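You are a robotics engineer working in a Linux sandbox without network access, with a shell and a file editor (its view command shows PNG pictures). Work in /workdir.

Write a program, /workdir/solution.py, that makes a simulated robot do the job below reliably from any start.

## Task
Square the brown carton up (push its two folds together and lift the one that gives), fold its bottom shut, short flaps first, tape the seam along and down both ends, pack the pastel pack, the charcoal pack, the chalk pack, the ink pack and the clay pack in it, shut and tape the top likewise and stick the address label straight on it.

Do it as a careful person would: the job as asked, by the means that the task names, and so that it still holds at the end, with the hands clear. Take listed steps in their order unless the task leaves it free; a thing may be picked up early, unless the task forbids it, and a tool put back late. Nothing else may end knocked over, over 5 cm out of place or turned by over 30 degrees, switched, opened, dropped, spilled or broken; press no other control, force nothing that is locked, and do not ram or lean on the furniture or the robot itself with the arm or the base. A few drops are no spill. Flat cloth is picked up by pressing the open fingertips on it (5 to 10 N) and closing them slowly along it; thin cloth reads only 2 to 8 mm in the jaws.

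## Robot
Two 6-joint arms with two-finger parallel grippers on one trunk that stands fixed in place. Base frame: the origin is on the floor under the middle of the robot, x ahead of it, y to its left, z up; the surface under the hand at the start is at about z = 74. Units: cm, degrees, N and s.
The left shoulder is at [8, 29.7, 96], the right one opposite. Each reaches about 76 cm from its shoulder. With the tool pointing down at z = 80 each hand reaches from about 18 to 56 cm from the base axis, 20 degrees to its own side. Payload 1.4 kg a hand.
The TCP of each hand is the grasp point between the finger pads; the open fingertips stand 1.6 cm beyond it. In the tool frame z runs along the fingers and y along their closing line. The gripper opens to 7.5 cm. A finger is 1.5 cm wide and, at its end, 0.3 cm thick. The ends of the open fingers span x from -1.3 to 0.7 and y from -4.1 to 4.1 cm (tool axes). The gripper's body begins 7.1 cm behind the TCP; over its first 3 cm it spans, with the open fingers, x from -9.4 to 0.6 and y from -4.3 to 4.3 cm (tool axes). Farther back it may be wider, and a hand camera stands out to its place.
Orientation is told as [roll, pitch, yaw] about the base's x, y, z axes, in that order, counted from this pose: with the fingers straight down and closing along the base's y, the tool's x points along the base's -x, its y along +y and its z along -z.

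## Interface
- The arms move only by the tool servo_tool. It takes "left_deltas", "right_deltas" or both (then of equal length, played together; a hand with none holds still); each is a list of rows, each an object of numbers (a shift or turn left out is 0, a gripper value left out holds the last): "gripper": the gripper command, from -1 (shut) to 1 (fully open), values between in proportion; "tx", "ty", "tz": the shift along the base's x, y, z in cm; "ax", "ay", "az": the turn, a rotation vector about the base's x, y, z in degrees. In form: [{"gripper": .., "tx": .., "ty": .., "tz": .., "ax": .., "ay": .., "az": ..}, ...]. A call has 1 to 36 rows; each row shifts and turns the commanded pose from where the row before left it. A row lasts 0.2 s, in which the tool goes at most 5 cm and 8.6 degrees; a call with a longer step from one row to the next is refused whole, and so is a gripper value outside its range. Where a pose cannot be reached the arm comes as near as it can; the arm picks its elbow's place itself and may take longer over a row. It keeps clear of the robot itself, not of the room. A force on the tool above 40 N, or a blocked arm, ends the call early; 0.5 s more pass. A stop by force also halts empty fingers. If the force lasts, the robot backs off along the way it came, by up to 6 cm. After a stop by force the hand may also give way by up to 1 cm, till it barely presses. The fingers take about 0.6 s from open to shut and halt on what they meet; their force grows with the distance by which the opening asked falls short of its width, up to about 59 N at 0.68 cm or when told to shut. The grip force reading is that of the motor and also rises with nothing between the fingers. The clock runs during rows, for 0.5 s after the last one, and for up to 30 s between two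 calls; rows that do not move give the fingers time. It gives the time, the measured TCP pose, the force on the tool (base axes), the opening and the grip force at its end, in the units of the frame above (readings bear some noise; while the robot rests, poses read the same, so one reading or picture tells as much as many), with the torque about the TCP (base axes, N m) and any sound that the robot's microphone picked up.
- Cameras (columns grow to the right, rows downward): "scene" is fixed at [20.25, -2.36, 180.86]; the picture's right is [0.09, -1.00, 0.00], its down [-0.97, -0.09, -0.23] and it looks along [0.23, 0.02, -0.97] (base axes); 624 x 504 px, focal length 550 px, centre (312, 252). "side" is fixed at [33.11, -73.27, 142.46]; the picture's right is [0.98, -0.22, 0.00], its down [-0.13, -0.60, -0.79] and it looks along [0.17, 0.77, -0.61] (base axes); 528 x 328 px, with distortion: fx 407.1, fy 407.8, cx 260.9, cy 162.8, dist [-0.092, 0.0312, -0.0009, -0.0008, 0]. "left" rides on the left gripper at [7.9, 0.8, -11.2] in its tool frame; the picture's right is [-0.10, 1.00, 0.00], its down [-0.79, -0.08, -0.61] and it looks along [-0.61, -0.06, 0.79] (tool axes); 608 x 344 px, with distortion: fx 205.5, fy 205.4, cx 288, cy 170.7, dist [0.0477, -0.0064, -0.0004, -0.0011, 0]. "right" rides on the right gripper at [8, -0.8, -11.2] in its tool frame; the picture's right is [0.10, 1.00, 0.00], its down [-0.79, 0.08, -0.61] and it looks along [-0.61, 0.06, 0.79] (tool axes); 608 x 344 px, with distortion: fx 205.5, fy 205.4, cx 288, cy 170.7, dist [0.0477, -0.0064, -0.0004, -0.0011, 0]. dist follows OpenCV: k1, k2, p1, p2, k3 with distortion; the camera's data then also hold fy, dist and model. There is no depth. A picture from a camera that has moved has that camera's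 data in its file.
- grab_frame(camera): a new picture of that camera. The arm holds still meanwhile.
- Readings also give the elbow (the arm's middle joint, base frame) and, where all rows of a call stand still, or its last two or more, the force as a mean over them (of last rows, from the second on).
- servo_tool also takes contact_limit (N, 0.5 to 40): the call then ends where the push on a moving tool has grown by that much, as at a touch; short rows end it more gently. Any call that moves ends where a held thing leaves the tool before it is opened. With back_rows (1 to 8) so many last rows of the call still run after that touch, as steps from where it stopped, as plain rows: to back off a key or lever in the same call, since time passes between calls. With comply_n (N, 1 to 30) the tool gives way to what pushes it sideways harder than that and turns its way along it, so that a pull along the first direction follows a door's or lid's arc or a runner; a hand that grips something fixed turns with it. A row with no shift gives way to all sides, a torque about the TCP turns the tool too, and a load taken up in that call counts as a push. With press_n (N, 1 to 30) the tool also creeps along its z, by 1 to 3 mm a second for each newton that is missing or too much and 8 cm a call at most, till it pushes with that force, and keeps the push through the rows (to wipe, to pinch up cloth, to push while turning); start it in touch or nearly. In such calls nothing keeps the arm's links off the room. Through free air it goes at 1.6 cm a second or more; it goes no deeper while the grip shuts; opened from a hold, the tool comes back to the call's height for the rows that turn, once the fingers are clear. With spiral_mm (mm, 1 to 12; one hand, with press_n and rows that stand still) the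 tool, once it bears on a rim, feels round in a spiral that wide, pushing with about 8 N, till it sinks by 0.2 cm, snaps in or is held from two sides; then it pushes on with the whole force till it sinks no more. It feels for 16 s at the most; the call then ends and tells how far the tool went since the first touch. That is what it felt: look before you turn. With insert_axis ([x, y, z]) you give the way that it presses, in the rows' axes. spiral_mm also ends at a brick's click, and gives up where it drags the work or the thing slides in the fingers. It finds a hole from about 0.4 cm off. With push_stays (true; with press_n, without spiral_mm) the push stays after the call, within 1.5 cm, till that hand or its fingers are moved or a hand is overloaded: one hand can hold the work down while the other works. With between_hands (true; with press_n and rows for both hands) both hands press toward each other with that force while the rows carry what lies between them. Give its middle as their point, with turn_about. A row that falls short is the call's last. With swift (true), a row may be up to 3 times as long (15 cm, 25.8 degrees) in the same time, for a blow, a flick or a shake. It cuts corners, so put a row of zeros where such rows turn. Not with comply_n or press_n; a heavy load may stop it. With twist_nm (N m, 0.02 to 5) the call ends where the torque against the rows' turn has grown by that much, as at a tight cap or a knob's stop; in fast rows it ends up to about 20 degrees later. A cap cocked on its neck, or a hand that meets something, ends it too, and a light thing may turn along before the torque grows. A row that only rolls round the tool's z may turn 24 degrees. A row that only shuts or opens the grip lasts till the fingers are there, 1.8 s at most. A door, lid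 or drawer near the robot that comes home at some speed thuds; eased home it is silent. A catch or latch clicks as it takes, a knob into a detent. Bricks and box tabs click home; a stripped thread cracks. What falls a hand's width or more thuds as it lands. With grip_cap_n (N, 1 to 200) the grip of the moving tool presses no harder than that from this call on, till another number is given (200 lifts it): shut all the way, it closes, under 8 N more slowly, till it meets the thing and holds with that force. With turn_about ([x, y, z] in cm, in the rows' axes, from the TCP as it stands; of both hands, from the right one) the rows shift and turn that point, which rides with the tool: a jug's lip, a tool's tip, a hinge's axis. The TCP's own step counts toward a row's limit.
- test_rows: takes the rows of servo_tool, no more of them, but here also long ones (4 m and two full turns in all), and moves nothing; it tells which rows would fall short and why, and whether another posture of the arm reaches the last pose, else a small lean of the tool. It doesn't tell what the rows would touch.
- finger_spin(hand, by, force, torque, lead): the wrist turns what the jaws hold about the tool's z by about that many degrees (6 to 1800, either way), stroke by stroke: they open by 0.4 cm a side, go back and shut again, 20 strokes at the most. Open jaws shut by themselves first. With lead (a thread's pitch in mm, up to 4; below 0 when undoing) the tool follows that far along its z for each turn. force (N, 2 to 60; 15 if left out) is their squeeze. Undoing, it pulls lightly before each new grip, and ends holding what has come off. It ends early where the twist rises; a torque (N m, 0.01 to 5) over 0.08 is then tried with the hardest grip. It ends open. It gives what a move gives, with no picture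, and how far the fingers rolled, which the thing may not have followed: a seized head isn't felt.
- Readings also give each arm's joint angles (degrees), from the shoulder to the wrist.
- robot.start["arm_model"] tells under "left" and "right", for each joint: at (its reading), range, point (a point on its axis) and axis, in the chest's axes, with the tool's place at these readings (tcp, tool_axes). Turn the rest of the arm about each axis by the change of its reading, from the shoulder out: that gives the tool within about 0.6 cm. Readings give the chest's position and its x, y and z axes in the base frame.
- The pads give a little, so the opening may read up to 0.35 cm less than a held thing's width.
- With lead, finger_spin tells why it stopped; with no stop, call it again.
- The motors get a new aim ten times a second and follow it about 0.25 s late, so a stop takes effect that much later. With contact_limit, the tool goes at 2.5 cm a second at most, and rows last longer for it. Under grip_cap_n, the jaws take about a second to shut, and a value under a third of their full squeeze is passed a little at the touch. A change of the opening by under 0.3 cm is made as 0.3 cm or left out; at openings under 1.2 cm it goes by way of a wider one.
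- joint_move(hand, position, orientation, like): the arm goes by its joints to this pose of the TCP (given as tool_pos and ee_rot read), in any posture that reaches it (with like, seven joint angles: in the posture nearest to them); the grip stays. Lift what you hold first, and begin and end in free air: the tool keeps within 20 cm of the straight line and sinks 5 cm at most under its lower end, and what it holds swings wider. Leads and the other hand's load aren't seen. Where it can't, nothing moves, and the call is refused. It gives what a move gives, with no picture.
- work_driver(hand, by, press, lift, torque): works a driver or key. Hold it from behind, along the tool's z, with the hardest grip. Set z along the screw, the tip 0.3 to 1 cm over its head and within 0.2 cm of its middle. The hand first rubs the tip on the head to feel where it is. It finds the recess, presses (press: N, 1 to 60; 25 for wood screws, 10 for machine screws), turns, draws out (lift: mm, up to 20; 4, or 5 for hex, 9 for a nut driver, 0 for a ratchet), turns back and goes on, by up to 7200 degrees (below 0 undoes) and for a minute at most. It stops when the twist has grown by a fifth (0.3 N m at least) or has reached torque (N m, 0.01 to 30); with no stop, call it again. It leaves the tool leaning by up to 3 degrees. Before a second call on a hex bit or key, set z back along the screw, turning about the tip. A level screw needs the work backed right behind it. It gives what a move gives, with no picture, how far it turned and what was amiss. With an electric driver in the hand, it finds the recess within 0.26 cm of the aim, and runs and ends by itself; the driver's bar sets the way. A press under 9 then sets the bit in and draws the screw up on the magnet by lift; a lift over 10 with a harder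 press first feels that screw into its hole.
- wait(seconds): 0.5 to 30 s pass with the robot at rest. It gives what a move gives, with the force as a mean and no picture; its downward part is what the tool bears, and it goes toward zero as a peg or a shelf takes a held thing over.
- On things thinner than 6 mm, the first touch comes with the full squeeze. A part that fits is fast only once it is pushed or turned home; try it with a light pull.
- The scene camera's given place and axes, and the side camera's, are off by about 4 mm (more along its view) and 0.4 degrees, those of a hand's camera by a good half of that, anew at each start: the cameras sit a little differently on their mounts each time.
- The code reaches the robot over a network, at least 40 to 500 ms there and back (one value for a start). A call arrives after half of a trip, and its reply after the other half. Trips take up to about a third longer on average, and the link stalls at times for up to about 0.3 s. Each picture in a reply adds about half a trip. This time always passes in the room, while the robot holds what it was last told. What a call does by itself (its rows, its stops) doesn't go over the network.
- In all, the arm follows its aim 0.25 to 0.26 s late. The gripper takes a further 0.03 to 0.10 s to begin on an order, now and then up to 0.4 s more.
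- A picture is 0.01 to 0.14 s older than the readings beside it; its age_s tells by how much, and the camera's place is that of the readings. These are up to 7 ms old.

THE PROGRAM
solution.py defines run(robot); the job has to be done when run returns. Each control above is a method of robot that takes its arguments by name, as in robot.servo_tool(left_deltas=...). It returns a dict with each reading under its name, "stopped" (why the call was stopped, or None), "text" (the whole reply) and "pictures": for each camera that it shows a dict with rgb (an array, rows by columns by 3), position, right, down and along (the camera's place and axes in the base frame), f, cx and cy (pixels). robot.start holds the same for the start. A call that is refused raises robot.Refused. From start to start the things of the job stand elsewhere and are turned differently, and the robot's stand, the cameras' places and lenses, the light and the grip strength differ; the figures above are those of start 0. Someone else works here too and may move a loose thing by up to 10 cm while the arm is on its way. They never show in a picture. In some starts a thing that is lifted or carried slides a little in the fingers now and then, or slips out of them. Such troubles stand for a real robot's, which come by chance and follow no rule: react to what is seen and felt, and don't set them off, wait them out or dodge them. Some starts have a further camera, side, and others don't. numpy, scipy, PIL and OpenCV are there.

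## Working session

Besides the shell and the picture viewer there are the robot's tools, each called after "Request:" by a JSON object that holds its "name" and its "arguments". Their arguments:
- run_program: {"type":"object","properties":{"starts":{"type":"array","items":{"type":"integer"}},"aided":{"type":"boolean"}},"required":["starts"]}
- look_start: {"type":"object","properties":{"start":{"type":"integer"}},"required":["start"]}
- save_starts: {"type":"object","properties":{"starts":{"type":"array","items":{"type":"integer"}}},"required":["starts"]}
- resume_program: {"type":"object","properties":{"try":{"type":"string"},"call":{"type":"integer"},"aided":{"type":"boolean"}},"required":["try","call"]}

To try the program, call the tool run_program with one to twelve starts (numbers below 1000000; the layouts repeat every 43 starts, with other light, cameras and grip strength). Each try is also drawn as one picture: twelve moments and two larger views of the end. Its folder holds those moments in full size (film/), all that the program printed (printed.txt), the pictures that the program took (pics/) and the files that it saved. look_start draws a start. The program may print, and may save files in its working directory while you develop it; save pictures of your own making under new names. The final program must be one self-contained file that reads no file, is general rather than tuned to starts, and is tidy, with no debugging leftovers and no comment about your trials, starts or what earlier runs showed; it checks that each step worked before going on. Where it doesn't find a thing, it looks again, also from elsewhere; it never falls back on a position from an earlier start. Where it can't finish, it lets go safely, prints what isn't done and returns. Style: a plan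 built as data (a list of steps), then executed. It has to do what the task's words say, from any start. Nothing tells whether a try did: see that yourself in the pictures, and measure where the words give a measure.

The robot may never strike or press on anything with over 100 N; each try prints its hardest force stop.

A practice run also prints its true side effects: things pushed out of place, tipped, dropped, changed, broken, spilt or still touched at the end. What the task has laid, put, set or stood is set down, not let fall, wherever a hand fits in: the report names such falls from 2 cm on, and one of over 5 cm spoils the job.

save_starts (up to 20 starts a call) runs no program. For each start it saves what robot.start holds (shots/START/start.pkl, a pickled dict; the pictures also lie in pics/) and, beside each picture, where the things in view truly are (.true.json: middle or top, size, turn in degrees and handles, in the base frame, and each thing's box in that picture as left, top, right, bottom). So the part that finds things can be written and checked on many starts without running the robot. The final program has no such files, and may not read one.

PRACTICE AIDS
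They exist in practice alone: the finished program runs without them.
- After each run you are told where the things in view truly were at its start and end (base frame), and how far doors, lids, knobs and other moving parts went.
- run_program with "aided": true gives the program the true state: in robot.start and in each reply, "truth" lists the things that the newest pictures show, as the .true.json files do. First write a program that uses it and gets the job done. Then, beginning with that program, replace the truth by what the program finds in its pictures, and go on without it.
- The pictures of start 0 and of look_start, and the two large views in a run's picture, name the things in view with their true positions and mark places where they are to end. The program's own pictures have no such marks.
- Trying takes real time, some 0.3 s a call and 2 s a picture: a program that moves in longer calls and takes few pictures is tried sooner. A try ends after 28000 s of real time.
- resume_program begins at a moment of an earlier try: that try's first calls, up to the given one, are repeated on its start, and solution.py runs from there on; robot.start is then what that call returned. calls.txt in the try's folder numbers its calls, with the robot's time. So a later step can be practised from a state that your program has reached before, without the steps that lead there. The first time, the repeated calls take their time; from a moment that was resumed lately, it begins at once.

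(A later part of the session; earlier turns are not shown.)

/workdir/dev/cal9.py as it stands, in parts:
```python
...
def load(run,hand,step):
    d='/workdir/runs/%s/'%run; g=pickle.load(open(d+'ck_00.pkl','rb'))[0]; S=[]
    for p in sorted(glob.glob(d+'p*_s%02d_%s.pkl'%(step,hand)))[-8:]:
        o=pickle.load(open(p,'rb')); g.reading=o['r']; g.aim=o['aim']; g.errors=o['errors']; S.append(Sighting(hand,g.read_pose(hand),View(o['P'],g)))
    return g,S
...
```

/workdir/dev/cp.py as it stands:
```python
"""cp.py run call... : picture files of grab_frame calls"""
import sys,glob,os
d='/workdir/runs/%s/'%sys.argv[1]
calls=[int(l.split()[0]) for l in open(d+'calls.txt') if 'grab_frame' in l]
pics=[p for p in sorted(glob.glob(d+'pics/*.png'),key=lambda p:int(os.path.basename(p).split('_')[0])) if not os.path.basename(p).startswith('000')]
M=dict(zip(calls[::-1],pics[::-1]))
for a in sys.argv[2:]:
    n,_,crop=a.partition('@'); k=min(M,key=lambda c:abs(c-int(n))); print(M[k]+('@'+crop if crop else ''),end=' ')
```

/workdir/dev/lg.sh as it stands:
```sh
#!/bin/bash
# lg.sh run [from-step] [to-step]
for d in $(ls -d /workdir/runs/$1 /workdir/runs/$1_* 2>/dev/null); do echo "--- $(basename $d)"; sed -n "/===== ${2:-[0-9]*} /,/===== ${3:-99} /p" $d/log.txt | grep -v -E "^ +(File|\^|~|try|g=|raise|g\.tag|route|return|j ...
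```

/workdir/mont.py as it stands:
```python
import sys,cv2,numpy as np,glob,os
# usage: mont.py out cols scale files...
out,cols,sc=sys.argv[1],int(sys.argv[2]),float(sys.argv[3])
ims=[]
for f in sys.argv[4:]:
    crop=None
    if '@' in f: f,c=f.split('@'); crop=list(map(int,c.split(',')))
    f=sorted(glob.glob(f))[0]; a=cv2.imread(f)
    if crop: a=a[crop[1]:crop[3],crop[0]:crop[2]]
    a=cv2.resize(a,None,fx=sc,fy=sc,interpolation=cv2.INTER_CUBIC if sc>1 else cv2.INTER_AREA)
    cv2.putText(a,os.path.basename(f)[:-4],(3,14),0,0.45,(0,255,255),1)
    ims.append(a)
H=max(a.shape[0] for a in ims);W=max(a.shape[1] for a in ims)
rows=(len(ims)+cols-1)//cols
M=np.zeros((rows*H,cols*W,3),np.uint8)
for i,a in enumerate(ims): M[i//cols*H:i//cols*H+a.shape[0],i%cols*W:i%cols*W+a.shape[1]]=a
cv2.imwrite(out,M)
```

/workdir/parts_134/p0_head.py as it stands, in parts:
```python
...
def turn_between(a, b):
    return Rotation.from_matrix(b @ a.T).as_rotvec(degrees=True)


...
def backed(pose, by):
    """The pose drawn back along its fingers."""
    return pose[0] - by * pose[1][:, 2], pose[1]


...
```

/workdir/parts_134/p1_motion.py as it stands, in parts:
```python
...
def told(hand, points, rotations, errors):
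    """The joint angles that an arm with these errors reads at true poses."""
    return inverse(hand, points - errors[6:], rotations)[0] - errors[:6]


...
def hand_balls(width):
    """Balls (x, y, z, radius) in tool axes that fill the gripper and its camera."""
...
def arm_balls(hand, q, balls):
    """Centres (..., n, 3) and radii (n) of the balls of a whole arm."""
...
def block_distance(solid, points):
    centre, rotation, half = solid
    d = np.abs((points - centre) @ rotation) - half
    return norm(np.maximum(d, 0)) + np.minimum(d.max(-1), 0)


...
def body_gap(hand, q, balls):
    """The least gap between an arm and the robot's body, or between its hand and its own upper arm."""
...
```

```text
truly, at the end (base frame, cm): brown carton middle [32.3, 0.2, 79.2], turned 88.0 degrees; pastel pack middle [42.6, -0.4, 75.9], turned 179.0 degrees; brown carton inside top [40.0, -0.2, 74.8], turned 88.0 degrees; charcoal pack middle [35.9, -0.1, 75.8], turned 1.0 degrees; chalk pack middle [37.1, -0.3, 78.4], turned 86.0 degrees; ink pack middle [35.5, -0.7, 81.8], turned -178.0 degrees; clay pack middle [55.2, 34.9, 75.2], turned 128.0 degrees; address label middle [68.7, -22.9, 81.5], turned -108.0 degrees; brown carton front top flap middle [32.2, 0.2, 88.1], turned to -0.8 degrees (shut 90.0, open 0.0); brown carton right top flap middle [40.4, 10.9, 87.7], turned to -0.9 degrees (shut 90.0, open 0.0); brown carton right wall middle [40.5, 10.9, 79.2], turned to 91.2 degrees (shut 90.0, open 0.0); brown carton front bottom flap middle [36.1, 0.0, 74.2], turned to 90.0 degrees (shut 90.0, open 0.0); brown carton right bottom flap middle [40.2, 7.0, 74.5], turned to 89.7 degrees (shut 90.0, open 0.0); brown carton left top flap middle [39.5, -11.6, 87.7],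 turned to -1.4 degrees (shut 90.0, open 0.0); brown carton back top flap middle [47.7, -0.8, 88.1], turned to -1.4 degrees (shut 90.0, open 0.0); brown carton left wall middle [39.5, -11.5, 79.2], turned to 91.2 degrees (shut 90.0, open 0.0)
truly, parts that move: brown carton left wall turns from 90 (shut) to 0 (open) degrees: 2 at the start, 2 to 135 on the way, 91.2 at the end; brown carton left top flap turns from 90 (shut) to 0 (open) degrees: 0 at the start, -1.4 to 0.2 on the way, -1.4 at the end; brown carton left bottom flap turns from 90 (shut) to 0 (open) degrees: 0 at the start, 0 to 167.4 on the way, 89.7 at the end; brown carton front top flap turns from 90 (shut) to 0 (open) degrees: 0 at the start, -1.2 to 2.5 on the way, -0.8 at the end; brown carton front bottom flap turns from 90 (shut) to 0 (open) degrees: 0 at the start, -15.3 to 90.7 on the way, 90 at the end; brown carton right bottom flap turns from 90 (shut) to 0 (open) degrees: -0 at the start, -2.2 to 163.3 on the way, 89.7 at the end; brown carton back bottom flap turns from 90 (shut) to 0 (open) degrees: 0 at the start, -0.8 to 90.8 on the way, 90 at the end; brown carton right wall turns from 90 (shut) to 0 (open) degrees: 2 at the start, 2 to 98 on the way, 91.2 at the end
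```

```bash
cd /workdir; for s in 3 7 30 37 48 78 79 43 52 55 57 60; do echo "--- $s"; grep -E "^=====|TROUBLE|Could|STRAY|!!|UNDONE|Error" runs/136_start$s/log.txt | awk '/^=====/{h=$2; next}{print "  s" h, $0}' | cut -c1-190; done
```

```text
--- 3
  s16    !! [458] ["left hand out of reach, approached as far as the arm can: row 1 (row 1: the arm would meet the robot's body; short by 0.6 cm and 0.0 degrees)"]
  s16    !! [459] ["left hand out of reach, approached as far as the arm can: row 1 (row 1: the arm would meet the robot's body; short by 0.5 cm and 0.0 degrees)"]
  s16    !! [460] ["left hand out of reach, approached as far as the arm can: row 1 (row 1: the arm would meet the robot's body; short by 0.5 cm and 0.0 degrees)"]
  s16    !! [461] ["left hand out of reach, approached as far as the arm can: row 1 (row 1: the arm would meet the robot's body; short by 0.6 cm and 0.0 degrees)"]
  s16 TROUBLE [461] Failed pack:216 > seize:136 > shift:279 > line:276 > follow:273 > play:238
  s16 Could not pack the charcoal pack: the move was stopped: out of reach
  s16    !! [471] ["left hand out of reach, approached as far as the arm can: row 2 (row 2: the arm would meet the robot's body; short by 0.6 cm and 1.0 degrees)"]
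  s16    !! [473] ["left hand out of reach, approached as far as the arm can: row 1 (row 1: the arm would meet the robot's body; short by 0.5 cm and 0.0 degrees)"]
  s16    !! [475] ["left hand out of reach, approached as far as the arm can: row 1 (row 1: the arm would meet the robot's body; short by 0.5 cm and 0.0 degrees)"]
  s16    !! [477] ["left hand out of reach, approached as far as the arm can: row 1 (row 1: the arm would meet the robot's body; short by 0.6 cm and 0.0 degrees)"]
  s16    !! [478] ["left hand out of reach, approached as far as the arm can: row 1 (row 1: the arm would meet the robot's body; short by 0.6 cm and 0.0 degrees)"]
  s16    !! [479] ["left hand out of reach, approached as far as the arm can: row 1 (row 1: the arm would meet the robot's body; short by 0.5 cm and 0.0 degrees)"]
  s16    !! [480] ["left hand out of reach, approached as far as the arm can: row 1 (row 1: the arm would meet the robot's body; short by 0.5 cm and 0.0 degrees)"]
  s16    !! [481] ["left hand out of reach, approached as far as the arm can: row 1 (row 1: the arm would meet the robot's body; short by 0.6 cm and 0.0 degrees)"]
  s16 TROUBLE [481] Failed pack:216 > seize:136 > shift:279 > line:276 > follow:273 > play:238
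  s16 Could not pack the charcoal pack: the move was stopped: out of reach
  s16 [484 t927] STRAYED left [ 0.6 -0.2  3. ] [-0.5 -1.  -0. ] 
  s16    !! [492] ["left hand out of reach, approached as far as the arm can: row 1 (row 1: the arm would meet the robot's body; short by 0.5 cm and 0.0 degrees)"]
  s16    !! [493] ["left hand out of reach, approached as far as the arm can: row 1 (row 1: the arm would meet the robot's body; short by 0.5 cm and 0.0 degrees)"]
  s16    !! [494] ["left hand out of reach, approached as far as the arm can: row 1 (row 1: the arm would meet the robot's body; short by 0.6 cm and 0.0 degrees)"]
  s16    !! [495] ["left hand out of reach, approached as far as the arm can: row 1 (row 1: the arm would meet the robot's body; short by 0.5 cm and 0.0 degrees)"]
  s16    !! [496] ["left hand out of reach, approached as far as the arm can: row 1 (row 1: the arm would meet the robot's body; short by 0.5 cm and 0.0 degrees)"]
  s16 TROUBLE [496] Failed pack:216 > seize:136 > shift:279 > line:276 > follow:273 > play:238
  s16 Could not pack the charcoal pack: the move was stopped: out of reach
  s29 UNDONE ['pack the charcoal pack', 'pack the chalk pack', 'pack the ink pack', 'pack the clay pack', "fold the top's right short flap", "fold the top's left short flap", "fold the top's
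--- 7
  s16 TROUBLE [494] Failed pack:216 > stow:200
  s16 Could not pack the charcoal pack: the hand did not get down into the carton
  s16 TROUBLE [526] Failed pack:216 > stow:200
  s16 Could not pack the charcoal pack: the hand did not get down into the carton
  s16 TROUBLE [558] Failed pack:216 > stow:200
  s16 Could not pack the charcoal pack: the hand did not get down into the carton
  s29 UNDONE ['pack the charcoal pack', 'pack the chalk pack', 'pack the ink pack', 'pack the clay pack', "fold the top's right short flap", "fold the top's left short flap", "fold the top's
--- 30
  s24    !! [774] ["left hand out of reach, approached as far as the arm can: row 1 (row 1: the arm would meet the robot's body; short by 0.3 cm and 0.0 degrees)"]
  s25 [896 t1284] STRAYED left [ 2.9 -0.7  3.1] [-3.5 -6.8  1.7] 
  s25 [897 t1291] STRAYED left [-2.1  0.2 -2.2] [ 2.4  4.7 -1.8] 
  s29 UNDONE []
--- 37
  s18 TROUBLE [563] Failed pack:216 > stow:200
  s18 Could not pack the ink pack: the hand did not get down into the carton
  s18 TROUBLE [595] Failed pack:216 > stow:200
  s18 Could not pack the ink pack: the hand did not get down into the carton
  s18 TROUBLE [626] Failed pack:216 > stow:200
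  s18 Could not pack the ink pack: the hand did not get down into the carton
  s29 UNDONE ['pack the ink pack', 'pack the clay pack', "fold the top's right short flap", "fold the top's left short flap", "fold the top's far long flap", "fold the top's near long flap",
--- 48
  s29 UNDONE []
--- 78
  s25 [851 t1156] STRAYED left [ 2.6 -1.1  3.1] [-3.4 -6.6  1.7] 
  s25 [852 t1161] STRAYED left [-2.8  0.3 -2.7] [ 3.   6.2 -3.1] 
  s29 UNDONE []
--- 79
  s10 TROUBLE [251] Failed fold_long:199 > finish:146
  s10 Could not fold the bottom's far long flap: the fingers slid off the far flap
  s10 TROUBLE [317] Failed fold_long:199 > finish:146
  s10 Could not fold the bottom's far long flap: the fingers slid off the far flap
  s10 TROUBLE [383] Failed fold_long:199 > finish:146
  s10 Could not fold the bottom's far long flap: the fingers slid off the far flap
  s29 UNDONE ["fold the bottom's far long flap", "fold the bottom's near long flap", 'tape the bottom', "check the bottom's tape", 'turn it over', 'pack the pastel pack', 'pack the charcoal 
--- 43
  s29 UNDONE []
--- 52
  s19 [605 t832] STRAYED left [-0.9  0.  -2.3] [ 1.   2.2 -0.3] 
  s19    !! [606] ['left hand out of reach, approached as far as the arm can: row 16 (row 16: joint 4 at its end (1 is at the shoulder); short by 1.9 cm and 3.0 degrees)']
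  s19 [607 t838] STRAYED left [1.9 1.1 3.1] [ 0.1 -4.  -4. ] 
  s19 TROUBLE [618] Failed pack:216 > stow:200
  s19 Could not pack the clay pack: the hand did not get down into the carton
  s19 [629 t876] STRAYED left [ 0.4 -1.1  4.9] [-4.1 -2.8  1.1] 
  s19 [640 t890] STRAYED left [-1.  -0.1 -2.3] [0.9 1.9 0.1] 
  s19    !! [641] ['left hand out of reach, approached as far as the arm can: row 19 (row 19: joint 4 at its end (1 is at the shoulder); short by 0.9 cm and 5.0 degrees)']
  s19 [642 t895] STRAYED left [2.  0.2 4. ] [-1.3 -6.3 -5.2] 
  s19 TROUBLE [653] Failed pack:216 > stow:200
  s19 Could not pack the clay pack: the hand did not get down into the carton
  s19 [675 t946] STRAYED left [-0.9  0.  -2.5] [1.1 2.  0. ] 
  s19    !! [676] ['left hand out of reach, approached as far as the arm can: row 23 (row 23: joint 4 at its end (1 is at the shoulder); short by 0.6 cm and 5.0 degrees)']
  s19 [677 t952] STRAYED left [ 1.8 -0.3  3.3] [-2.8 -3.7 -4.1] 
  s19 TROUBLE [688] Failed pack:216 > stow:200
  s19 Could not pack the clay pack: the hand did not get down into the carton
  s29 UNDONE ['pack the clay pack', "fold the top's right short flap", "fold the top's left short flap", "fold the top's far long flap", "fold the top's near long flap", 'tape the top', "che
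--- 55
  s15 [419 t590] STRAYED left [-0.7 -0.  -2.5] [-0.3  2.1 -0.2] 
  s15    !! [420] ['left hand out of reach, approached as far as the arm can: row 16 (row 16: joint 4 at its end (1 is at the shoulder); short by 2.3 cm and 8.0 degrees)']
  s19 TROUBLE [574] Failed pack:216 > seize:132
  s19 Could not pack the clay pack: the clay pack cannot be reached
  s19 TROUBLE [599] Failed pack:216 > seize:132
  s19 Could not pack the clay pack: the clay pack cannot be reached
  s26    !! [927] stopped in row 2 (right hand): the force on the tool passed its limit at 43 N (the readings are from after the
  s29 UNDONE []
--- 57
  s25 TROUBLE [888] Failed check_tape:304
  s25 Could not check the top's tape: the tape does not cover the right end
  s29 UNDONE []
--- 60
  s12    !! [347] ["right hand out of reach, approached as far as the arm can: row 2 (row 2: the arm would meet the robot's body; short by 0.4 cm and 0.0 degrees)"]
  s12    !! [349] ["right hand out of reach, approached as far as the arm can: row 1 (row 1: the arm would meet the robot's body; short by 0.4 cm and 0.0 degrees)"]
  s12    !! [350] ["right hand out of reach, approached as far as the arm can: row 1 (row 1: the arm would meet the robot's body; short by 0.4 cm and 0.0 degrees)"]
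  s19 TROUBLE [591] Failed pack:216 > stow:200
  s19 Could not pack the clay pack: the hand did not get down into the carton
  s19 TROUBLE [622] Failed pack:216 > stow:200
  s19 Could not pack the clay pack: the hand did not get down into the carton
  s19 TROUBLE [654] Failed pack:216 > stow:200
  s19 Could not pack the clay pack: the hand did not get down into the carton
  s29 UNDONE ['pack the clay pack', "fold the top's right short flap", "fold the top's left short flap", "fold the top's far long flap", "fold the top's near long flap", 'tape the top', "che
```

```bash
cd /workdir; for s in 7 37 52 60; do echo "--- $s"; grep -E "errors|work|seized|stowed|berth" runs/136_start$s/log.txt | cut -c1-170; done
```

```text
--- 7
[3 t7] work [40.5  0. ] 22.8 
[20 t46] errors [ 0.3 -0.2  0.2 -8.2 -0.1  3.9 -2.9  1.1  0.1] 85.9 
[38 t85] errors [-0.3  0.1  0.4 -1.  -0.6 -0.5 -0.2  0.5 -0.1] 89.4 
===== 3 clear the work place
[446 t802] seized pastel [341.2, 0, 0] 5.6 0.2 | s 24.3 b -5.8 z [74.0, 76.4] yaw 71 tilt 0
[456 t821] stowed pastel 1.2 [-1.   0.8  3.5] | s 0.8 b 3.3 z [74.6, 78.1] yaw -1 tilt 9
[463 t832] berth pastel [0.4 2.4] | s 1.0 b 2.5 z [74.4, 77.4] yaw 3 tilt 4
[483 t879] seized charcoal [453.8, 0, 0] 3.9 0.0 | s 33.4 b 10.2 z [74.0, 76.2] yaw 3 tilt 0
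[493 t901] stowed charcoal 2.7 [-5.6  4.9  7.2] | s 0.2 b -1.4 z [76.8, 80.0] yaw 0 tilt 8
[515 t952] seized charcoal [451.7, 0, 0] 3.9 0.1 | s 31.7 b 12.1 z [74.0, 76.2] yaw -1 tilt 0
[525 t974] stowed charcoal 2.6 [0.  0.4 9.2] | s 0.6 b -1.3 z [76.7, 79.9] yaw 0 tilt 8
[547 t1025] seized charcoal [450.2, 0, 0] 3.9 0.1 | s 30.7 b 13.4 z [74.0, 76.2] yaw -4 tilt 0
[557 t1047] stowed charcoal 2.5 [ 2.4 -3.2 15.2] | s 0.3 b -1.3 z [76.9, 79.8] yaw 0 tilt 7
--- 37
[3 t5] work [40.5  0. ] 15.7 
[20 t40] errors [ 0.5 -0.3  0.5  0.6  4.  -1.   0.1  0.2 -0.2] 80.2 
[38 t74] errors [-0.4 -0.2 -0.5 -4.3 -1.8 -0.2 -2.3  0.3  0.3] 87.0 
===== 3 clear the work place
[449 t706] seized pastel [305.2, 0, 0] 5.6 0.2 | s 27.2 b -9.4 z [74.0, 76.4] yaw 34 tilt 0
[459 t722] stowed pastel 0.7 [-2.2 -0.9  4.3] | s -0.0 b 3.4 z [75.1, 78.5] yaw -1 tilt 10
[466 t731] berth pastel [0.6 2.3] | s 0.4 b 2.3 z [75.1, 77.6] yaw 0 tilt 0
[490 t776] seized charcoal [18.7, 0, 0] 3.9 -0.8 | s 34.2 b -8.7 z [74.0, 76.2] yaw -74 tilt 0
[500 t793] stowed charcoal 0.5 [-0.6 -0.2  2.4] | s -0.3 b -3.3 z [75.1, 77.8] yaw 0 tilt 6
[507 t803] berth charcoal [-0.1 -3.4] | s -0.4 b -3.5 z [75.0, 77.2] yaw 0 tilt 0
[520 t820] seized chalk [247.0, 10, 0] 5.2 -0.0 | s 18.8 b 10.1 z [74.0, 76.8] yaw -24 tilt 0
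[530 t837] stowed chalk 0.2 [0.8 1.  2.9] | s -0.1 b -3.0 z [77.5, 81.5] yaw -90 tilt 8
[537 t845] berth chalk [ 0.1 -3.3] | s -0.1 b -3.1 z [77.0, 80.1] yaw -90 tilt 2
[552 t867] seized ink [318.0, -5, 0] 4.1 0 | s 36.3 b 2.6 z [74.0, 78.0] yaw 48 tilt 0
[562 t883] stowed ink 2.0 [-2.6  0.9  8. ] | s -0.5 b 5.2 z [80.0, 84.8] yaw 0 tilt 12
[584 t920] seized ink [320.6, 0, 0] 4.1 0 | s 35.9 b 0.4 z [74.0, 78.0] yaw 51 tilt 0
[594 t936] stowed ink 2.0 [-2.8 -1.1  7.7] | s -0.6 b 5.1 z [79.9, 84.7] yaw 0 tilt 12
[615 t973] seized ink [320.3, 0, 0] 4.1 0 | s 35.7 b -1.6 z [74.0, 78.0] yaw 51 tilt 0
[625 t990] stowed ink 2.8 [-2.8 -1.4 16.2] | s -0.2 b 5.2 z [79.9, 84.4] yaw 0 tilt 8
--- 52
[3 t7] work [40.5  0. ] 23.2 
[20 t38] errors [ 0.6 -0.4  0.3  2.3  2.2 -1.2  0.9 -0.1 -0.1] 70.6 
[38 t69] errors [-0.3 -0.2  0.7  0.9 -0.1  0.6  0.8 -0.4 -0.4] 74.6 
===== 3 clear the work place
[431 t596] seized pastel [379.4, 0, 0] 5.6 -0.2 | s 27.8 b -10.3 z [74.0, 76.4] yaw -65 tilt 0
[441 t611] stowed pastel 0.6 [-2.1  0.   4.4] | s 0.7 b 3.4 z [74.7, 78.1] yaw 0 tilt 11
[448 t619] berth pastel [0.6 2.7] | s 0.8 b 2.6 z [74.7, 77.1] yaw 1 tilt 0
[472 t652] seized charcoal [379.4, 0, 5] 4.0 -0.1 | s 34.9 b -15.5 z [74.0, 76.2] yaw -66 tilt 0
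[482 t668] stowed charcoal 0.5 [-0.3  0.1  2. ] | s -0.1 b -3.0 z [74.8, 77.9] yaw 0 tilt 11
[489 t676] berth charcoal [-0.1 -3.3] | s -0.1 b -3.2 z [74.7, 76.9] yaw 0 tilt 0
[504 t693] seized chalk [336.4, 0, 0] 5.2 -0.4 | s 31.2 b 0.1 z [74.0, 76.8] yaw 71 tilt 0
[514 t707] stowed chalk 0.6 [ 3.5 -0.9 18.5] | s -1.5 b -3.3 z [76.8, 81.0] yaw -89 tilt 8
[521 t714] berth chalk [-1.3 -3.6] | s -1.4 b -3.2 z [76.8, 79.9] yaw -90 tilt 2
[548 t751] seized ink [349.8, 10, 0] 4.2 0.5 | s 28.5 b 13.7 z [74.0, 78.0] yaw 83 tilt 0
[558 t765] stowed ink 0.2 [ 0.2 -3.4  8.5] | s 0.7 b 4.4 z [76.8, 81.8] yaw -2 tilt 10
[565 t773] berth ink [0.4 4.2] | s 0.6 b 4.0 z [76.8, 81.1] yaw -1 tilt 3
[604 t831] seized clay [244.0, 15, 0] 4.5 -0.1 | s 18.3 b 11.7 z [74.0, 76.4] yaw -24 tilt 0
[617 t849] stowed clay 2.7 [-0.7  5.6 19.4] | s -0.5 b -0.6 z [83.0, 85.6] yaw -87 tilt 2
[639 t888] seized clay [242.5, 10, 0] 4.5 -0.2 | s 18.5 b 12.6 z [74.0, 76.4] yaw -27 tilt 0
[652 t907] stowed clay 2.8 [-2.4  4.7 21. ] | s -0.2 b -1.6 z [82.8, 85.6] yaw -89 tilt 3
[674 t944] seized clay [242.9, 10, 0] 4.5 -0.2 | s 18.7 b 12.4 z [74.0, 76.4] yaw -27 tilt 0
[687 t963] stowed clay 2.8 [-1.8  6.1 18.5] | s -0.4 b -0.7 z [82.9, 85.9] yaw -86 tilt 4
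--- 60
[3 t5] work [40.5  0. ] 22.9 
[20 t39] errors [ 0.2 -0.5  0.9  2.4  1.4  3.1  1.4 -0.7 -0.3] 85.9 
[38 t73] errors [-0.3  0.6  0.7  3.3 -0.4 -3.7  1.8 -0.2  0.1] 83.9 
===== 3 clear the work place
[445 t714] seized pastel [65.9, 0, 0] 5.6 -0.1 | s 30.1 b -0.2 z [74.0, 76.4] yaw -26 tilt 0
[455 t732] stowed pastel 0.6 [-0.3 -1.1  3.3] | s -0.2 b 3.4 z [75.0, 78.5] yaw -1 tilt 11
[462 t740] berth pastel [0.3 2.6] | s 0.0 b 2.5 z [75.0, 77.5] yaw 1 tilt 0
[477 t769] seized charcoal [261.1, -5, 0] 3.9 -0.2 | s 33.1 b -11.4 z [74.0, 76.2] yaw -11 tilt 0
[487 t786] stowed charcoal 0.4 [-0.4 -0.6  4.4] | s 0.2 b -3.8 z [74.7, 78.0] yaw 3 tilt 9
[494 t794] berth charcoal [-0.1 -3.6] | s 0.1 b -3.8 z [74.8, 77.0] yaw 3 tilt 0
[521 t838] seized chalk [402.3, -10, -10] 5.5 -0.3 | s 19.0 b 13.5 z [74.0, 76.8] yaw -46 tilt 0
[533 t858] stowed chalk 0.4 [1.1 1.4 3.9] | s 0.7 b -3.2 z [76.9, 80.1] yaw 88 tilt 3
[540 t866] berth chalk [ 0.8 -3. ] | s 0.7 b -3.2 z [76.9, 80.0] yaw 88 tilt 2
[553 t885] seized ink [107.6, 0, 0] 4.2 0.3 | s 33.9 b 9.5 z [74.0, 78.0] yaw 19 tilt 0
[563 t904] stowed ink 1.8 [-3.8  1.6  7.4] | s 0.1 b 5.2 z [80.0, 84.8] yaw 0 tilt 11
[570 t913] berth ink [ 1.  -0.9] | s 0.5 b -1.3 z [79.8, 84.0] yaw 3 tilt 2
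[580 t927] seized clay [401.4, 10, 0] 4.4 0.1 | s 35.7 b 14.8 z [74.0, 76.4] yaw -47 tilt 0
[590 t943] stowed clay 2.8 [ 2.1  1.9 23.2] | s 0.3 b -2.6 z [83.5, 86.3] yaw -90 tilt 3
[611 t983] seized clay [401.0, 10, 0] 4.4 -0.2 | s 36.0 b 14.5 z [74.0, 76.4] yaw -48 tilt 0
[621 t999] stowed clay 2.8 [ 3.2  1.7 22.2] | s 0.4 b -2.5 z [83.5, 86.3] yaw -90 tilt 3
[643 t1041] seized clay [399.4, 15, 0] 4.4 0.6 | s 36.2 b 14.5 z [74.0, 76.4] yaw -49 tilt 0
[653 t1057] stowed clay 2.7 [ 2.2  2.4 24.5] | s 0.3 b -3.6 z [83.4, 86.2] yaw 89 tilt 3
```

```bash
cd /workdir; W=170 dev/lg.sh 136_start7 483 495; W=170 dev/lg.sh 136_start37 552 564;  W=170 dev/lg.sh 136_start52 604 618; python3 mont.py v/m.png 3 1 $(python3 dev/cp.py 136_start7 492 493) $(python3 dev/cp.py 136_start37 561 562) $(python3 dev/cp.py 136_start52 616 617)
```

```text
--- 136_start7
--- 136_start37
--- 136_start52
```

View /workdir/v/m.png

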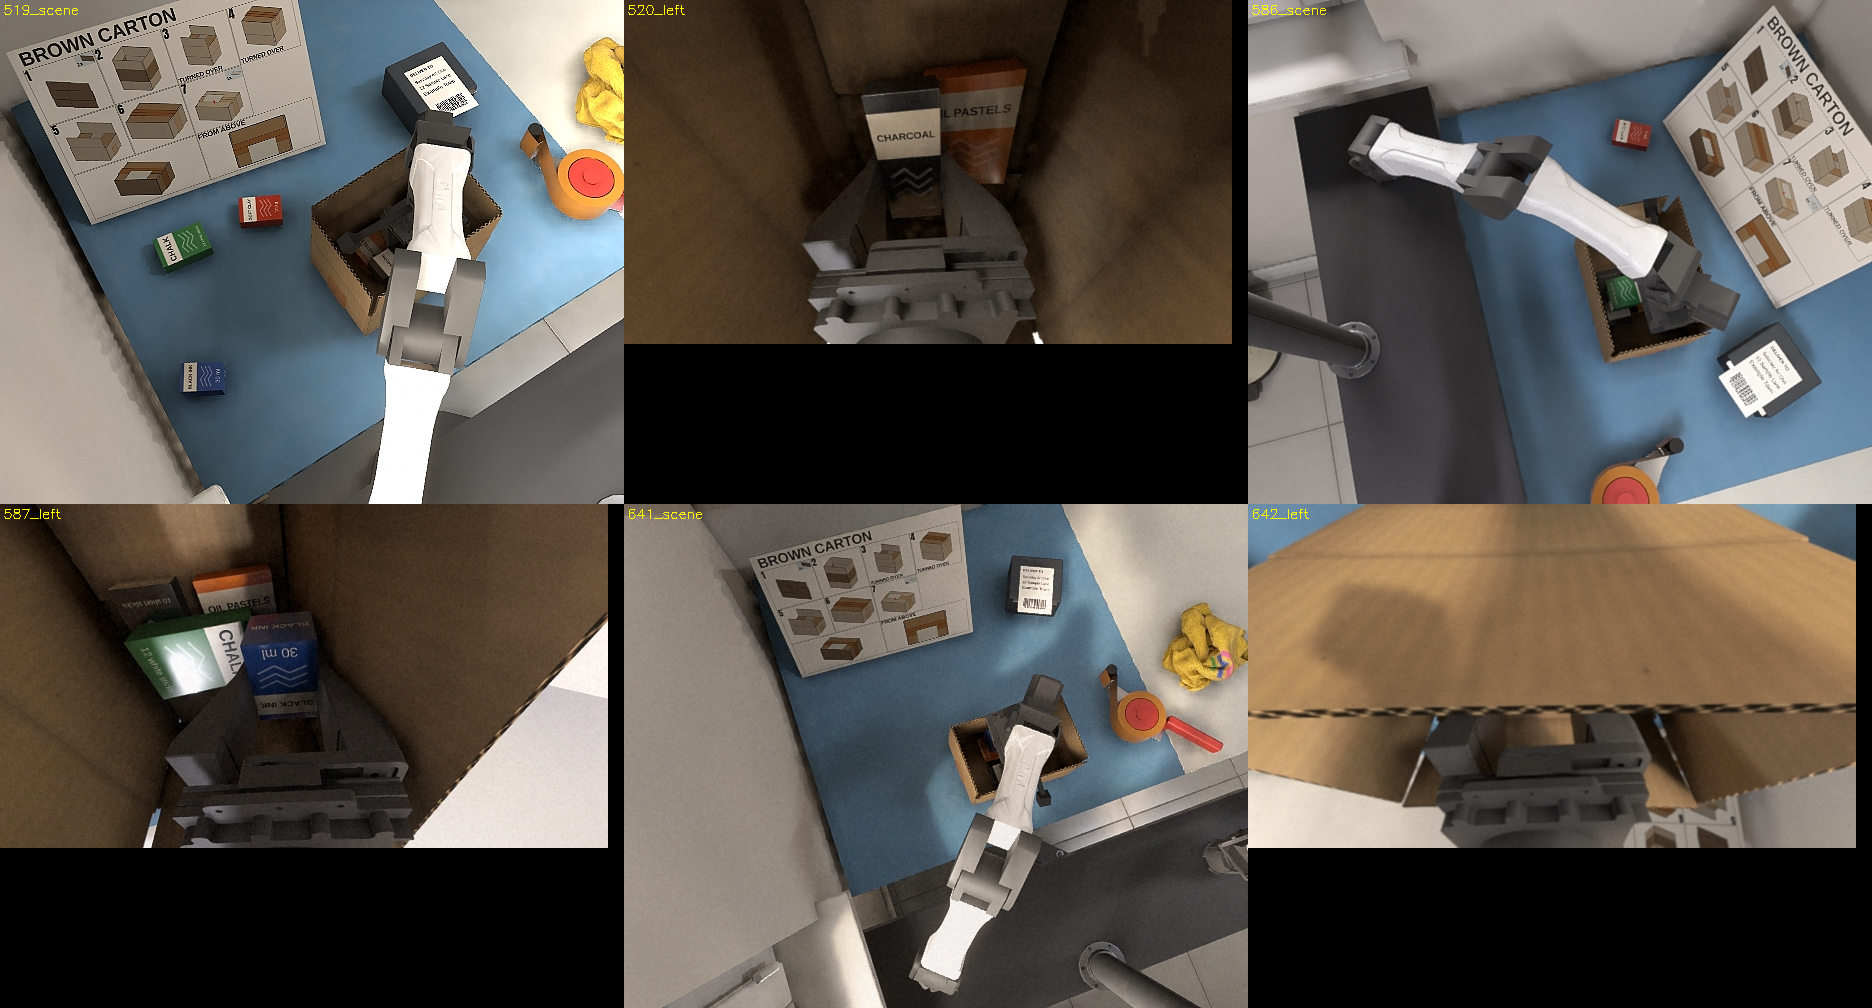

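```bash
cd /workdir; cat dev/lg.sh; L(){ awk -v a=$2 -v b=$3 '{if(match($0,/\[[0-9]+/)){n=substr($0,RSTART+1,RLENGTH-1)+0}} n>=a&&n<=b' runs/136_start$1/log.txt | cut -c1-${W:-170}; }; declare -f L > dev/L.sh; echo "--3"; L 3 445 461 | grep -v "!!"; echo "--79"; grep -E "errors" runs/136_start79/log.txt; L 79 183 251 | head -50
```

```text
#!/bin/bash
# lg.sh run [from-step] [to-step]
for d in $(ls -d /workdir/runs/$1 /workdir/runs/$1_* 2>/dev/null); do echo "--- $(basename $d)"; sed -n "/===== ${2:-[0-9]*} /,/===== ${3:-99} /p" $d/log.txt | grep -v -E "^ +(File|\^|~|try|g=|raise|g\.tag|route|return|job\.|self\.)|CHECK|Traceback" | sed -E 's/ (bb|fb|lb|rb)90//g; s/ shear (8[6-9]|9[0-4])//; s/ +/ /g; s/\[ /[/g' | cut -c1-${W:-150}; done
--3
[445 t838] seek near charcoal None 
[447 t844] seek charcoal [ 25.8  34.1 296.9] err [ 0.7 -0.  -1.1]
[450 t857] seek near charcoal [ 25.4  34.7 296.9] err [ 0.3  0.6 -1.1]
   route left [450] clearance [1.5 4.5 4.7 4.7 4.7 4.6 4.6 4.6 4.8 1.5 0.5]
[452 t866] seek near charcoal [ 25.2  34.  297.3] err [ 0.1 -0.1 -0.7]
[454 t874] seek near charcoal [ 25.3  34.8 296.8] err [ 0.2  0.7 -1.2]
TROUBLE [461] Failed pack:216 > seize:136 > shift:279 > line:276 > follow:273 > play:238
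Could not pack the charcoal pack: the move was stopped: out of reach
===== 16 pack the charcoal pack
--79
[23 t45] errors [-0.3 -0.3  0.  -0.6 -1.2  1.8 -0.8  1.   0.3] 74.6 
[41 t82] errors [ 0.2 -0.4 -0.2 -3.5  1.9 -0.  -2.3  0.1  0. ] 85.9 
[185 t370] seek carton [ 41.1  -0.5 105.4  93.1] err [0.2 0.2 0.4] shear 92 lb98 rb92
[191 t380] seek carton [ 41.8   1.1 148.5  92. ] err [ 0.3  0.2 -0.5] shear 92 lb98 rb92
[191 t380] steer 50.0 False 10 [ 40.5   0.  153. ] [ 40.5   0.  153. ] [ 41.8   1.1 148.5] 
[193 t384] seek carton [ 42.    1.  148.3  91.1] err [ 0.2  0.2 -0.7] shear 92 lb98 rb92
[195 t390] seek carton [ 42.    1.  148.9  91.8] err [ 0.1  0.3 -0.1] shear 92 lb98 rb92
[203 t405] far 23 16 5.9 -0.2 8.3 0.0 -0.5 | c [41.7  0.8 87. ] yaw 152 shear 90 fb22 lb98 rb92
[205 t407] far 26 26 5.9 0.0 9.5 -0.2 -0.6 | c [41.6  0.8 87. ] yaw 152 shear 91 fb37 lb98 rb92
[207 t409] far 36 44 5.7 0.5 9.8 -0.2 -0.5 | c [41.5  1.  86.6] yaw 152 shear 92 fb61 lb98 rb92
[209 t411] far 54 79 6.5 1.7 9.3 -0.4 -0.3 | c [41.6  1.2 86.6] yaw 153 shear 92 fb86 lb98 rb92
[211 t413] far 89 83 4.4 0.5 6.7 -1.0 -0.2 | c [41.7  1.2 86.6] yaw 153 shear 92 fb90 lb98 rb92
[213 t415] far 93 83 4.2 0.1 7.7 -0.5 -0.2 | c [41.7  1.2 86.6] yaw 153 shear 92 fb90 lb98 rb92
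[215 t417] far 93 84 4.2 0.1 9.3 -0.1 -0.3 | c [41.7  1.2 86.6] yaw 153 shear 92 fb90 lb98 rb92
[217 t419] far 94 85 4.4 0.0 10.8 0.2 -0.3 | c [41.7  1.2 86.6] yaw 153 shear 92 fb90 lb98 rb92
[219 t420] far 94 86 4.3 0.0 12.1 0.3 -0.3 | c [41.7  1.2 86.6] yaw 153 shear 92 fb90 lb98 rb92
[221 t422] far 94 87 4.3 0.0 13.0 0.3 -0.3 | c [41.7  1.2 86.6] yaw 153 shear 92 fb90 lb98 rb92
[223 t424] far 94 87 4.3 0.0 13.0 0.4 -0.3 | c [41.7  1.2 86.6] yaw 153 shear 92 fb90 lb98 rb92
[225 t425] far 94 87 4.4 -0.0 13.0 0.4 -0.3 | c [41.7  1.2 86.6] yaw 153 shear 92 fb90 lb98 rb92
[227 t427] far 94 86 4.4 -0.0 13.0 0.4 -0.3 | c [41.7  1.2 86.6] yaw 153 shear 92 fb90 lb98 rb92
[229 t429] far 94 86 4.4 -0.0 13.0 0.4 -0.3 | c [41.7  1.2 86.6] yaw 153 shear 92 fb90 lb98 rb92
[231 t430] far 94 86 4.4 -0.0 13.0 0.3 -0.3 | c [41.7  1.2 86.6] yaw 153 shear 92 fb90 lb98 rb92
[233 t432] far 94 86 4.4 -0.0 13.0 0.4 -0.3 | c [41.7  1.2 86.6] yaw 153 shear 92 fb90 lb98 rb92
[235 t434] far 94 86 4.4 -0.0 13.0 0.4 -0.3 | c [41.7  1.2 86.6] yaw 153 shear 92 fb90 lb98 rb92
[237 t435] far 94 86 4.4 -0.0 13.0 0.4 -0.3 | c [41.7  1.2 86.6] yaw 153 shear 92 fb90 lb98 rb92
[239 t437] far 94 86 4.4 -0.0 13.0 0.4 -0.3 | c [41.7  1.2 86.6] yaw 153 shear 92 fb90 lb98 rb92
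[241 t439] far 94 86 4.4 -0.0 13.0 0.4 -0.3 | c [41.7  1.2 86.6] yaw 153 shear 92 fb90 lb98 rb92
[243 t440] far 94 86 4.4 -0.0 13.0 0.4 -0.2 | c [41.7  1.2 86.6] yaw 153 shear 92 fb90 lb98 rb92
[245 t442] far 94 86 4.4 -0.0 13.0 0.3 -0.2 | c [41.7  1.2 86.6] yaw 153 shear 92 fb90 lb98 rb92
[247 t444] far 94 86 4.4 -0.0 13.0 0.3 -0.2 | c [41.7  1.2 86.6] yaw 153 shear 92 fb90 lb98 rb92
[249 t445] far 94 86 4.4 -0.0 13.0 0.3 -0.2 | c [41.7  1.2 86.6] yaw 153 shear 92 fb90 lb98 rb92
TROUBLE [251] Failed fold_long:199 > finish:146
Could not fold the bottom's far long flap: the fingers slid off the far flap
===== 10 fold the bottom's far long flap
```

```bash
cd /workdir/dev; export OMP_NUM_THREADS=1; sed -n '480,490p' ../runs/136_start3/calls.txt | cut -c1-220; cat > t.py <<'EOF'
from dv import *
o=pickle.load(open(sorted(glob.glob('/workdir/runs/136_start3/p*_s16_left.pkl'))[0],'rb'))
for f in sorted(glob.glob('/workdir/runs/136_start3/p*_s16_left.pkl')):
    o=pickle.load(open(f,'rb'))
    if o['n'] not in(450,452,454): continue
    g=pickle.load(open('/workdir/runs/136_start3/ck_15.pkl','rb'))[0]
    aim=o['aim']['left']; print(o['n'],aim[0],turn_between(DOWN,aim[1]),o['r']['left_joint angles'])
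    for d in (0,-2,-3,-4.5):
        p=backed(aim,d); q=told('left',*p,o['errors']['left']); balls=hand_balls(6.6); c,r=arm_balls('left',q,balls)
        G={k:block_distance(s,c)-r for k,s in BODY.items()}
        print('  ',d,q.round(),'%.1f'%body_gap('left',q,balls),{k:(round(v.min(),1),int(v.argmin()),c[v.argmin()].round(1)) for k,v in G.items() if v.min()<4})
EOF
python3 t.py; . ./L.sh; cd ..; L 3 425 445 | grep -v "!!"
```

```text
480 921.0 s servo_tool
481 922.1 s servo_tool
482 923.7 s servo_tool
483 925.8 s servo_tool
484 927.8 s servo_tool
485 934.2 s servo_tool
486 935.4 s joint_move
487 935.8 s grab_frame
488 936.8 s grab_frame
489 945.0 s servo_tool
490 945.5 s grab_frame
450 [26.39 32.99 80.47] [ 10.19  -6.26 116.51] [-14.1, -3.3, 0.0, 149.2, 32.8, 99.1, 105.0]
   0 [-14.  -3. 150.  33. 100. 106.] 2.2 {'body plate': (np.float64(2.2), 23, array([19.7, 36.5, 87.6]))}
   -2 [-16.   1. 152.  26. 100. 105.] 1.8 {'body plate': (np.float64(1.8), 23, array([19.6, 36.8, 85.6]))}
   -3 [-16.   3. 153.  23. 100. 104.] 1.7 {'body plate': (np.float64(1.7), 23, array([19.5, 37. , 84.6]))}
   -4.5 [-17.   7. 154.  17. 100. 103.] 1.4 {'body plate': (np.float64(1.4), 32, array([19.7, 38.1, 86. ]))}
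452 [25.67 34.16 80.57] [  5.5    8.97 -62.91] [5.1, 6.3, 0.0, 143.7, 31.7, 97.4, -54.3]
   0 [  5.   6. 144.  32.  98. -54.] 4.2 {}
   -2 [  4.  11. 146.  26.  99. -55.] 4.0 {}
   -3 [  4.  13. 147.  22.  99. -56.] 4.0 {'body plate': (np.float64(4.0), 18, array([22. , 30.9, 83. ]))}
   -4.5 [  3.  16. 148.  18.  99. -56.] 3.4 {'body plate': (np.float64(3.4), 36, array([20.9, 40.4, 89.4]))}
454 [25.98 32.47 80.34] [ 15.34  -9.35 116.5 ] [-7.7, -0.8, 0.0, 148.6, 34.6, 103.6, 112.5]
   0 [ -9.  -3. 149.  35. 104. 112.] 2.2 {'body plate': (np.float64(2.2), 23, array([19.6, 35.2, 87.8]))}
   -2 [-10.   1. 152.  29. 104. 111.] 1.6 {'body plate': (np.float64(1.6), 23, array([19.4, 35.7, 85.9]))}
   -3 [-11.   4. 153.  25. 104. 110.] 1.4 {'body plate': (np.float64(1.4), 23, array([19.2, 36. , 84.9]))}
   -4.5 [-12.   7. 154.  19. 104. 109.] 1.2 {'body plate': (np.float64(1.2), 32, array([19.5, 36.9, 86.4]))}
[431 t810] stowed pastel 0.9 [-1.9 -0.9  4.9] | s -0.0 b 3.4 z [75.0, 78.5] yaw -1 tilt 10
[435 t819] seek carton [43.5  0.  87.7 89.7] err [ 0.8 -0.6 -0.3] shear 89 bb90 fb90 lb93
[438 t819] berth pastel [0.2 2.7] | s 0.0 b 2.7 z [75.1, 77.5] yaw -1 tilt 0
CHECKPOINT 15 call 438 t 819.8
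===== 16 pack the charcoal pack
[439 t819] seek carton [43.5  0.  87.6 89.5] err [ 0.8 -0.6 -0.4] shear 89 bb90 fb90 lb93
[440 t819] seek charcoal None 
[443 t832] seek charcoal [ 30.4  36.8 295. ] err [ 0.8 -0.1  1. ]
[445 t838] seek near charcoal None 
```

```bash
cd /workdir; . dev/L.sh; L 30 884 900; L 78 841 853; echo; L 57 822 890 | grep -v "seam\|route" | cut -c1-150 | tail -52
```

```text
[886 t1264] seek carton [ 45.4  -2.4 154.9  90. ] err [ 0.5  0.5 -0.1] shear 89 bb90 bt90 fb90 ft90 lb90 lt93 rt94
[886 t1264] steer 42 True 10 [ 45.4  -2.6 150.4] [ 45.4  -2.6 150.4] [ 45.4  -2.4 154.9] 
[888 t1266] seek carton [ 45.4  -2.4 154.6  90.7] err [0.5 0.5 0.6] shear 89 bb90 bt90 fb90 ft90 lb90 lt93 rt94
[888 t1266] steer 42 True 10 [ 45.4  -2.6 150.4] [ 45.4  -2.7 146.7] [ 45.4  -2.4 154.6] 
[890 t1268] seek carton [ 45.5  -2.5 154.3  90.3] err [0.4 0.5 0.3] shear 89 bb90 bt90 fb90 ft90 lb90 lt93 rt94
[890 t1268] steer 42 True 10 [ 45.4  -2.6 150.4] [ 45.4  -2.8 143.3] [ 45.5  -2.5 154.3] 
[892 t1270] seek carton [ 45.6  -2.6 154.4  91. ] err [0.5 0.5 0.4] shear 89 bb90 bt90 fb90 ft90 lb90 lt93 rt94
[892 t1270] steer 42 True 10 [ 45.4  -2.6 150.4] [ 45.4  -2.8 140.2] [ 45.6  -2.6 154.4] 
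[894 t1273] seek carton [ 45.5  -2.6 154.5  90.9] err [0.4 0.4 0.5] shear 89 bb90 bt90 fb90 ft90 lt93 rt94
[896 t1284] STRAYED left [ 2.9 -0.7  3.1] [-3.5 -6.8  1.7] 
[897 t1291] STRAYED left [-2.1  0.2 -2.2] [ 2.4  4.7 -1.8] 
[842 t1134] roller [ 7.5  8.  45. ] [8.  5.5 1.2] 2.2 None | true [12.6  4.9  1.2 45.8] F [-0.4  0.3 -6.1]
[843 t1134] gun off | c [43.4 -1.2 79.2] yaw 160 shear 90 bb90 bt91 ft90 lb90 lt94 rt95
[849 t1148] seek carton [ 44.6  -1.4 160.1  90. ] err [ 1.2 -0.1  0.1] shear 89 bb90 bt91 ft90 lt94 rt95
CHECKPOINT 24 call 849 t 1148.7
===== 25 check the top's tape
[850 t1148] seek carton [ 44.6  -1.4 160.1  90. ] err [ 1.2 -0.1  0.1] shear 89 bb90 bt91 ft90 lt94 rt95
[851 t1156] STRAYED left [ 2.6 -1.1  3.1] [-3.4 -6.6  1.7] 
[852 t1161] STRAYED left [-2.8  0.3 -2.7] [ 3.   6.2 -3.1] 
   route left [852] clearance [-0.5  1.8  4.8  4.6  4.5  4.3  4.2  4.2  4.6  2.7  1.4]
   route right [853] clearance [ 1.9  4.3  4.2  4.   3.6  3.4  3.3  3.4  3.   1.1 -0.7]

[822 t1194] roller [10.2  1.2 38.   0.  -5. ] [9.  1.3 2.3] 1.1 None | true [ 8.8  1.1  0.3 34. ] F [ 1.  -2.6  1.9]
[824 t1195] roller [11.   1.2 38.   0.  -5. ] [9.7 1.3 2.3] 1.2 None | true [ 9.6  1.1  0.2 34. ] F [ 0.8 -1.9  2.2]
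[826 t1197] roller [11.8  1.2 38.   0.  -5. ] [10.6  1.3  2.3] 1.3 None | true [10.5  1.   0.4 34. ] F [-0.3 -3.3  1.9]
[828 t1198] roller [12.6  1.2 38.   0.  -5. ] [11.3  1.4  2.3] 1.4 None | true [11.2  1.   0.3 34.3] F [ 1.  -2.2  1.4]
[830 t1199] roller [13.4  1.2 38.   0.  -5. ] [14.2 -2.2  1.6] 1.4 None | true [14.3 -2.9  0.2 38.7] F [-0.3 -1.5 -4. ]
[832 t1201] roller [12.9  0.6 38. ] [13.6 -1.1  2.5] 2.1 None | true [13.8 -1.7  1.2 36.8] F [-0.7 -1.2 -4.3]
[834 t1203] roller [12.2 -0.8 38.  -4. ] [12.3 -0.8  2.8] 1.6 None | true [12.8 -1.4  1.1 36.7] F [-3.5  1.3 -2.8]
   SOUND [835] heard: rip
[836 t1205] roller [12.2 -0.8 38.  -9. ] [12.1 -0.9  2.6] 1.1 None | true [12.9 -1.6  1.2 37.6] F [-8.9  4.2 -2.2]
   SOUND [837] heard: rip
[838 t1207] roller [ 12.2  -2.2  38.  -10. ] [12.  -2.1  2.5] 0.9 None | true [12.7 -2.7  1.1 37.3] F [-9.3  2.8 -1.1]
   SOUND [839] heard: rip
[840 t1208] roller [ 12.2  -3.9  38.  -10. ] [12.1 -3.9  2.5] 1.0 None | true [12.8 -4.5  1.2 37.3] F [-10.1   3.2  -0.7]
   SOUND [841] heard: snap, rip
[842 t1210] roller [ 12.2  -5.5  38.  -10. ] [12.  -5.4  2.4] 1.0 None | true [12.7 -5.8  0.9 37.2] F [-9.4  4.6 -0.7]
   SOUND [843] heard: snap
[844 t1212] roller [12.2 -5.5 55.  -7. ] [ 8.9 -5.5  1.2] 1.0 None | true [ 9.8 -6.2 -0.7 49.1] F [-4.7  2.9 -4.8]
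[846 t1215] roller [13.8 -5.  57. ] [12.9 -7.3  1.4] 1.0 None | true [13.3 -8.1 -0.4 55.6] F [ 0.2 -0.8 -6.1]
[847 t1215] cut | c [44.1 -2.3 79.2] yaw 160 shear 87 bb90 bt90 ft46 lt94 rt91
[849 t1218] anchor off | c [44.1 -2.3 79.2] yaw 160 shear 87 bb90 bt53 ft46 lt94 rt91
[851 t1221] aside | c [44.1 -2.3 79.2] yaw 160 shear 87 bb90 bt53 ft46 rb90 rt91
[853 t1223] roller [ 8.3  8.  45. ] [8.7 5.2 2.8] 2.2 None | true [12.6  4.6  1.5 44.9] F [-0.8  0.1 -6.3]
[854 t1223] gun off | c [44.1 -2.3 79.2] yaw 160 shear 87 bb90 bt53 ft46 rb90 rt91
[860 t1238] seek carton [ 47.   -2.5 157.4  92.5] err [-0.2  0.7  1.4] shear 87 bt53 ft46 rb90 rt91
CHECKPOINT 24 call 860 t 1238.5
===== 25 check the top's tape
[861 t1238] seek carton [ 47.   -2.5 157.5  92.5] err [-0.2  0.6  1.5] shear 87 bt53 ft46 rb90 rt91
[864 t1250] seek carton [ 47.   -2.5 157.4  92.5] err [-0.2  0.6  1.4] shear 87 ft47 lb90 lt94 rb90 rt91
[870 t1260] seek carton [ 40.5  -0.2 109.2  91.9] err [-0.2  0.4  2.2] shear 87 bt53 ft53 lb90 lt94 rb90 rt91
[870 t1260] steer 50.0 False 25 [ 40.5   0.  112. ] [ 40.5   0.  112. ] [ 40.5  -0.2 109.2] 
[872 t1263] seek carton [ 40.4  -0.1 108.4  91.1] err [-0.2  0.5  1.4] shear 87 bt53 ft53 lb90 lt94 rb90 rt91
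[875 t1272] seek carton [ 40.4  -0.  109.2  91.8] err [-0.2  0.6  2.2] shear 87 bt53 ft53 lb90 lt94 rb90 rt91
[881 t1280] seek carton [40.6 -0.4 81.7 91.2] err [-0.3  0.5  1.7] shear 87 bt53 ft53 lb90 lt94 rb90 rt91
[881 t1280] steer 42 False 10 [40.5  0.  80. ] [40.5  0.  80. ] [40.6 -0.4 81.7] 
[883 t1283] seek carton [40.7 -0.4 81.8 92.2] err [-0.3  0.5  1.8] shear 87 bt53 ft53 lb90 lt94 rb90 rt91
[885 t1287] left [63. 62. 60. 60. 57. 59. 56. 55. 56.] 
[887 t1290] right [-0. -1.  1.  2. 42. 46. 45. 47. 48.] 
[888 t1290] tape [  4.2   2.3  -1.2   0.   67.9 -12.1 -85.8  -2.8  -2.5  -2.3] 
TROUBLE [888] Failed check_tape:304
Could not check the top's tape: the tape does not cover the right end
===== 24 tape the top
```

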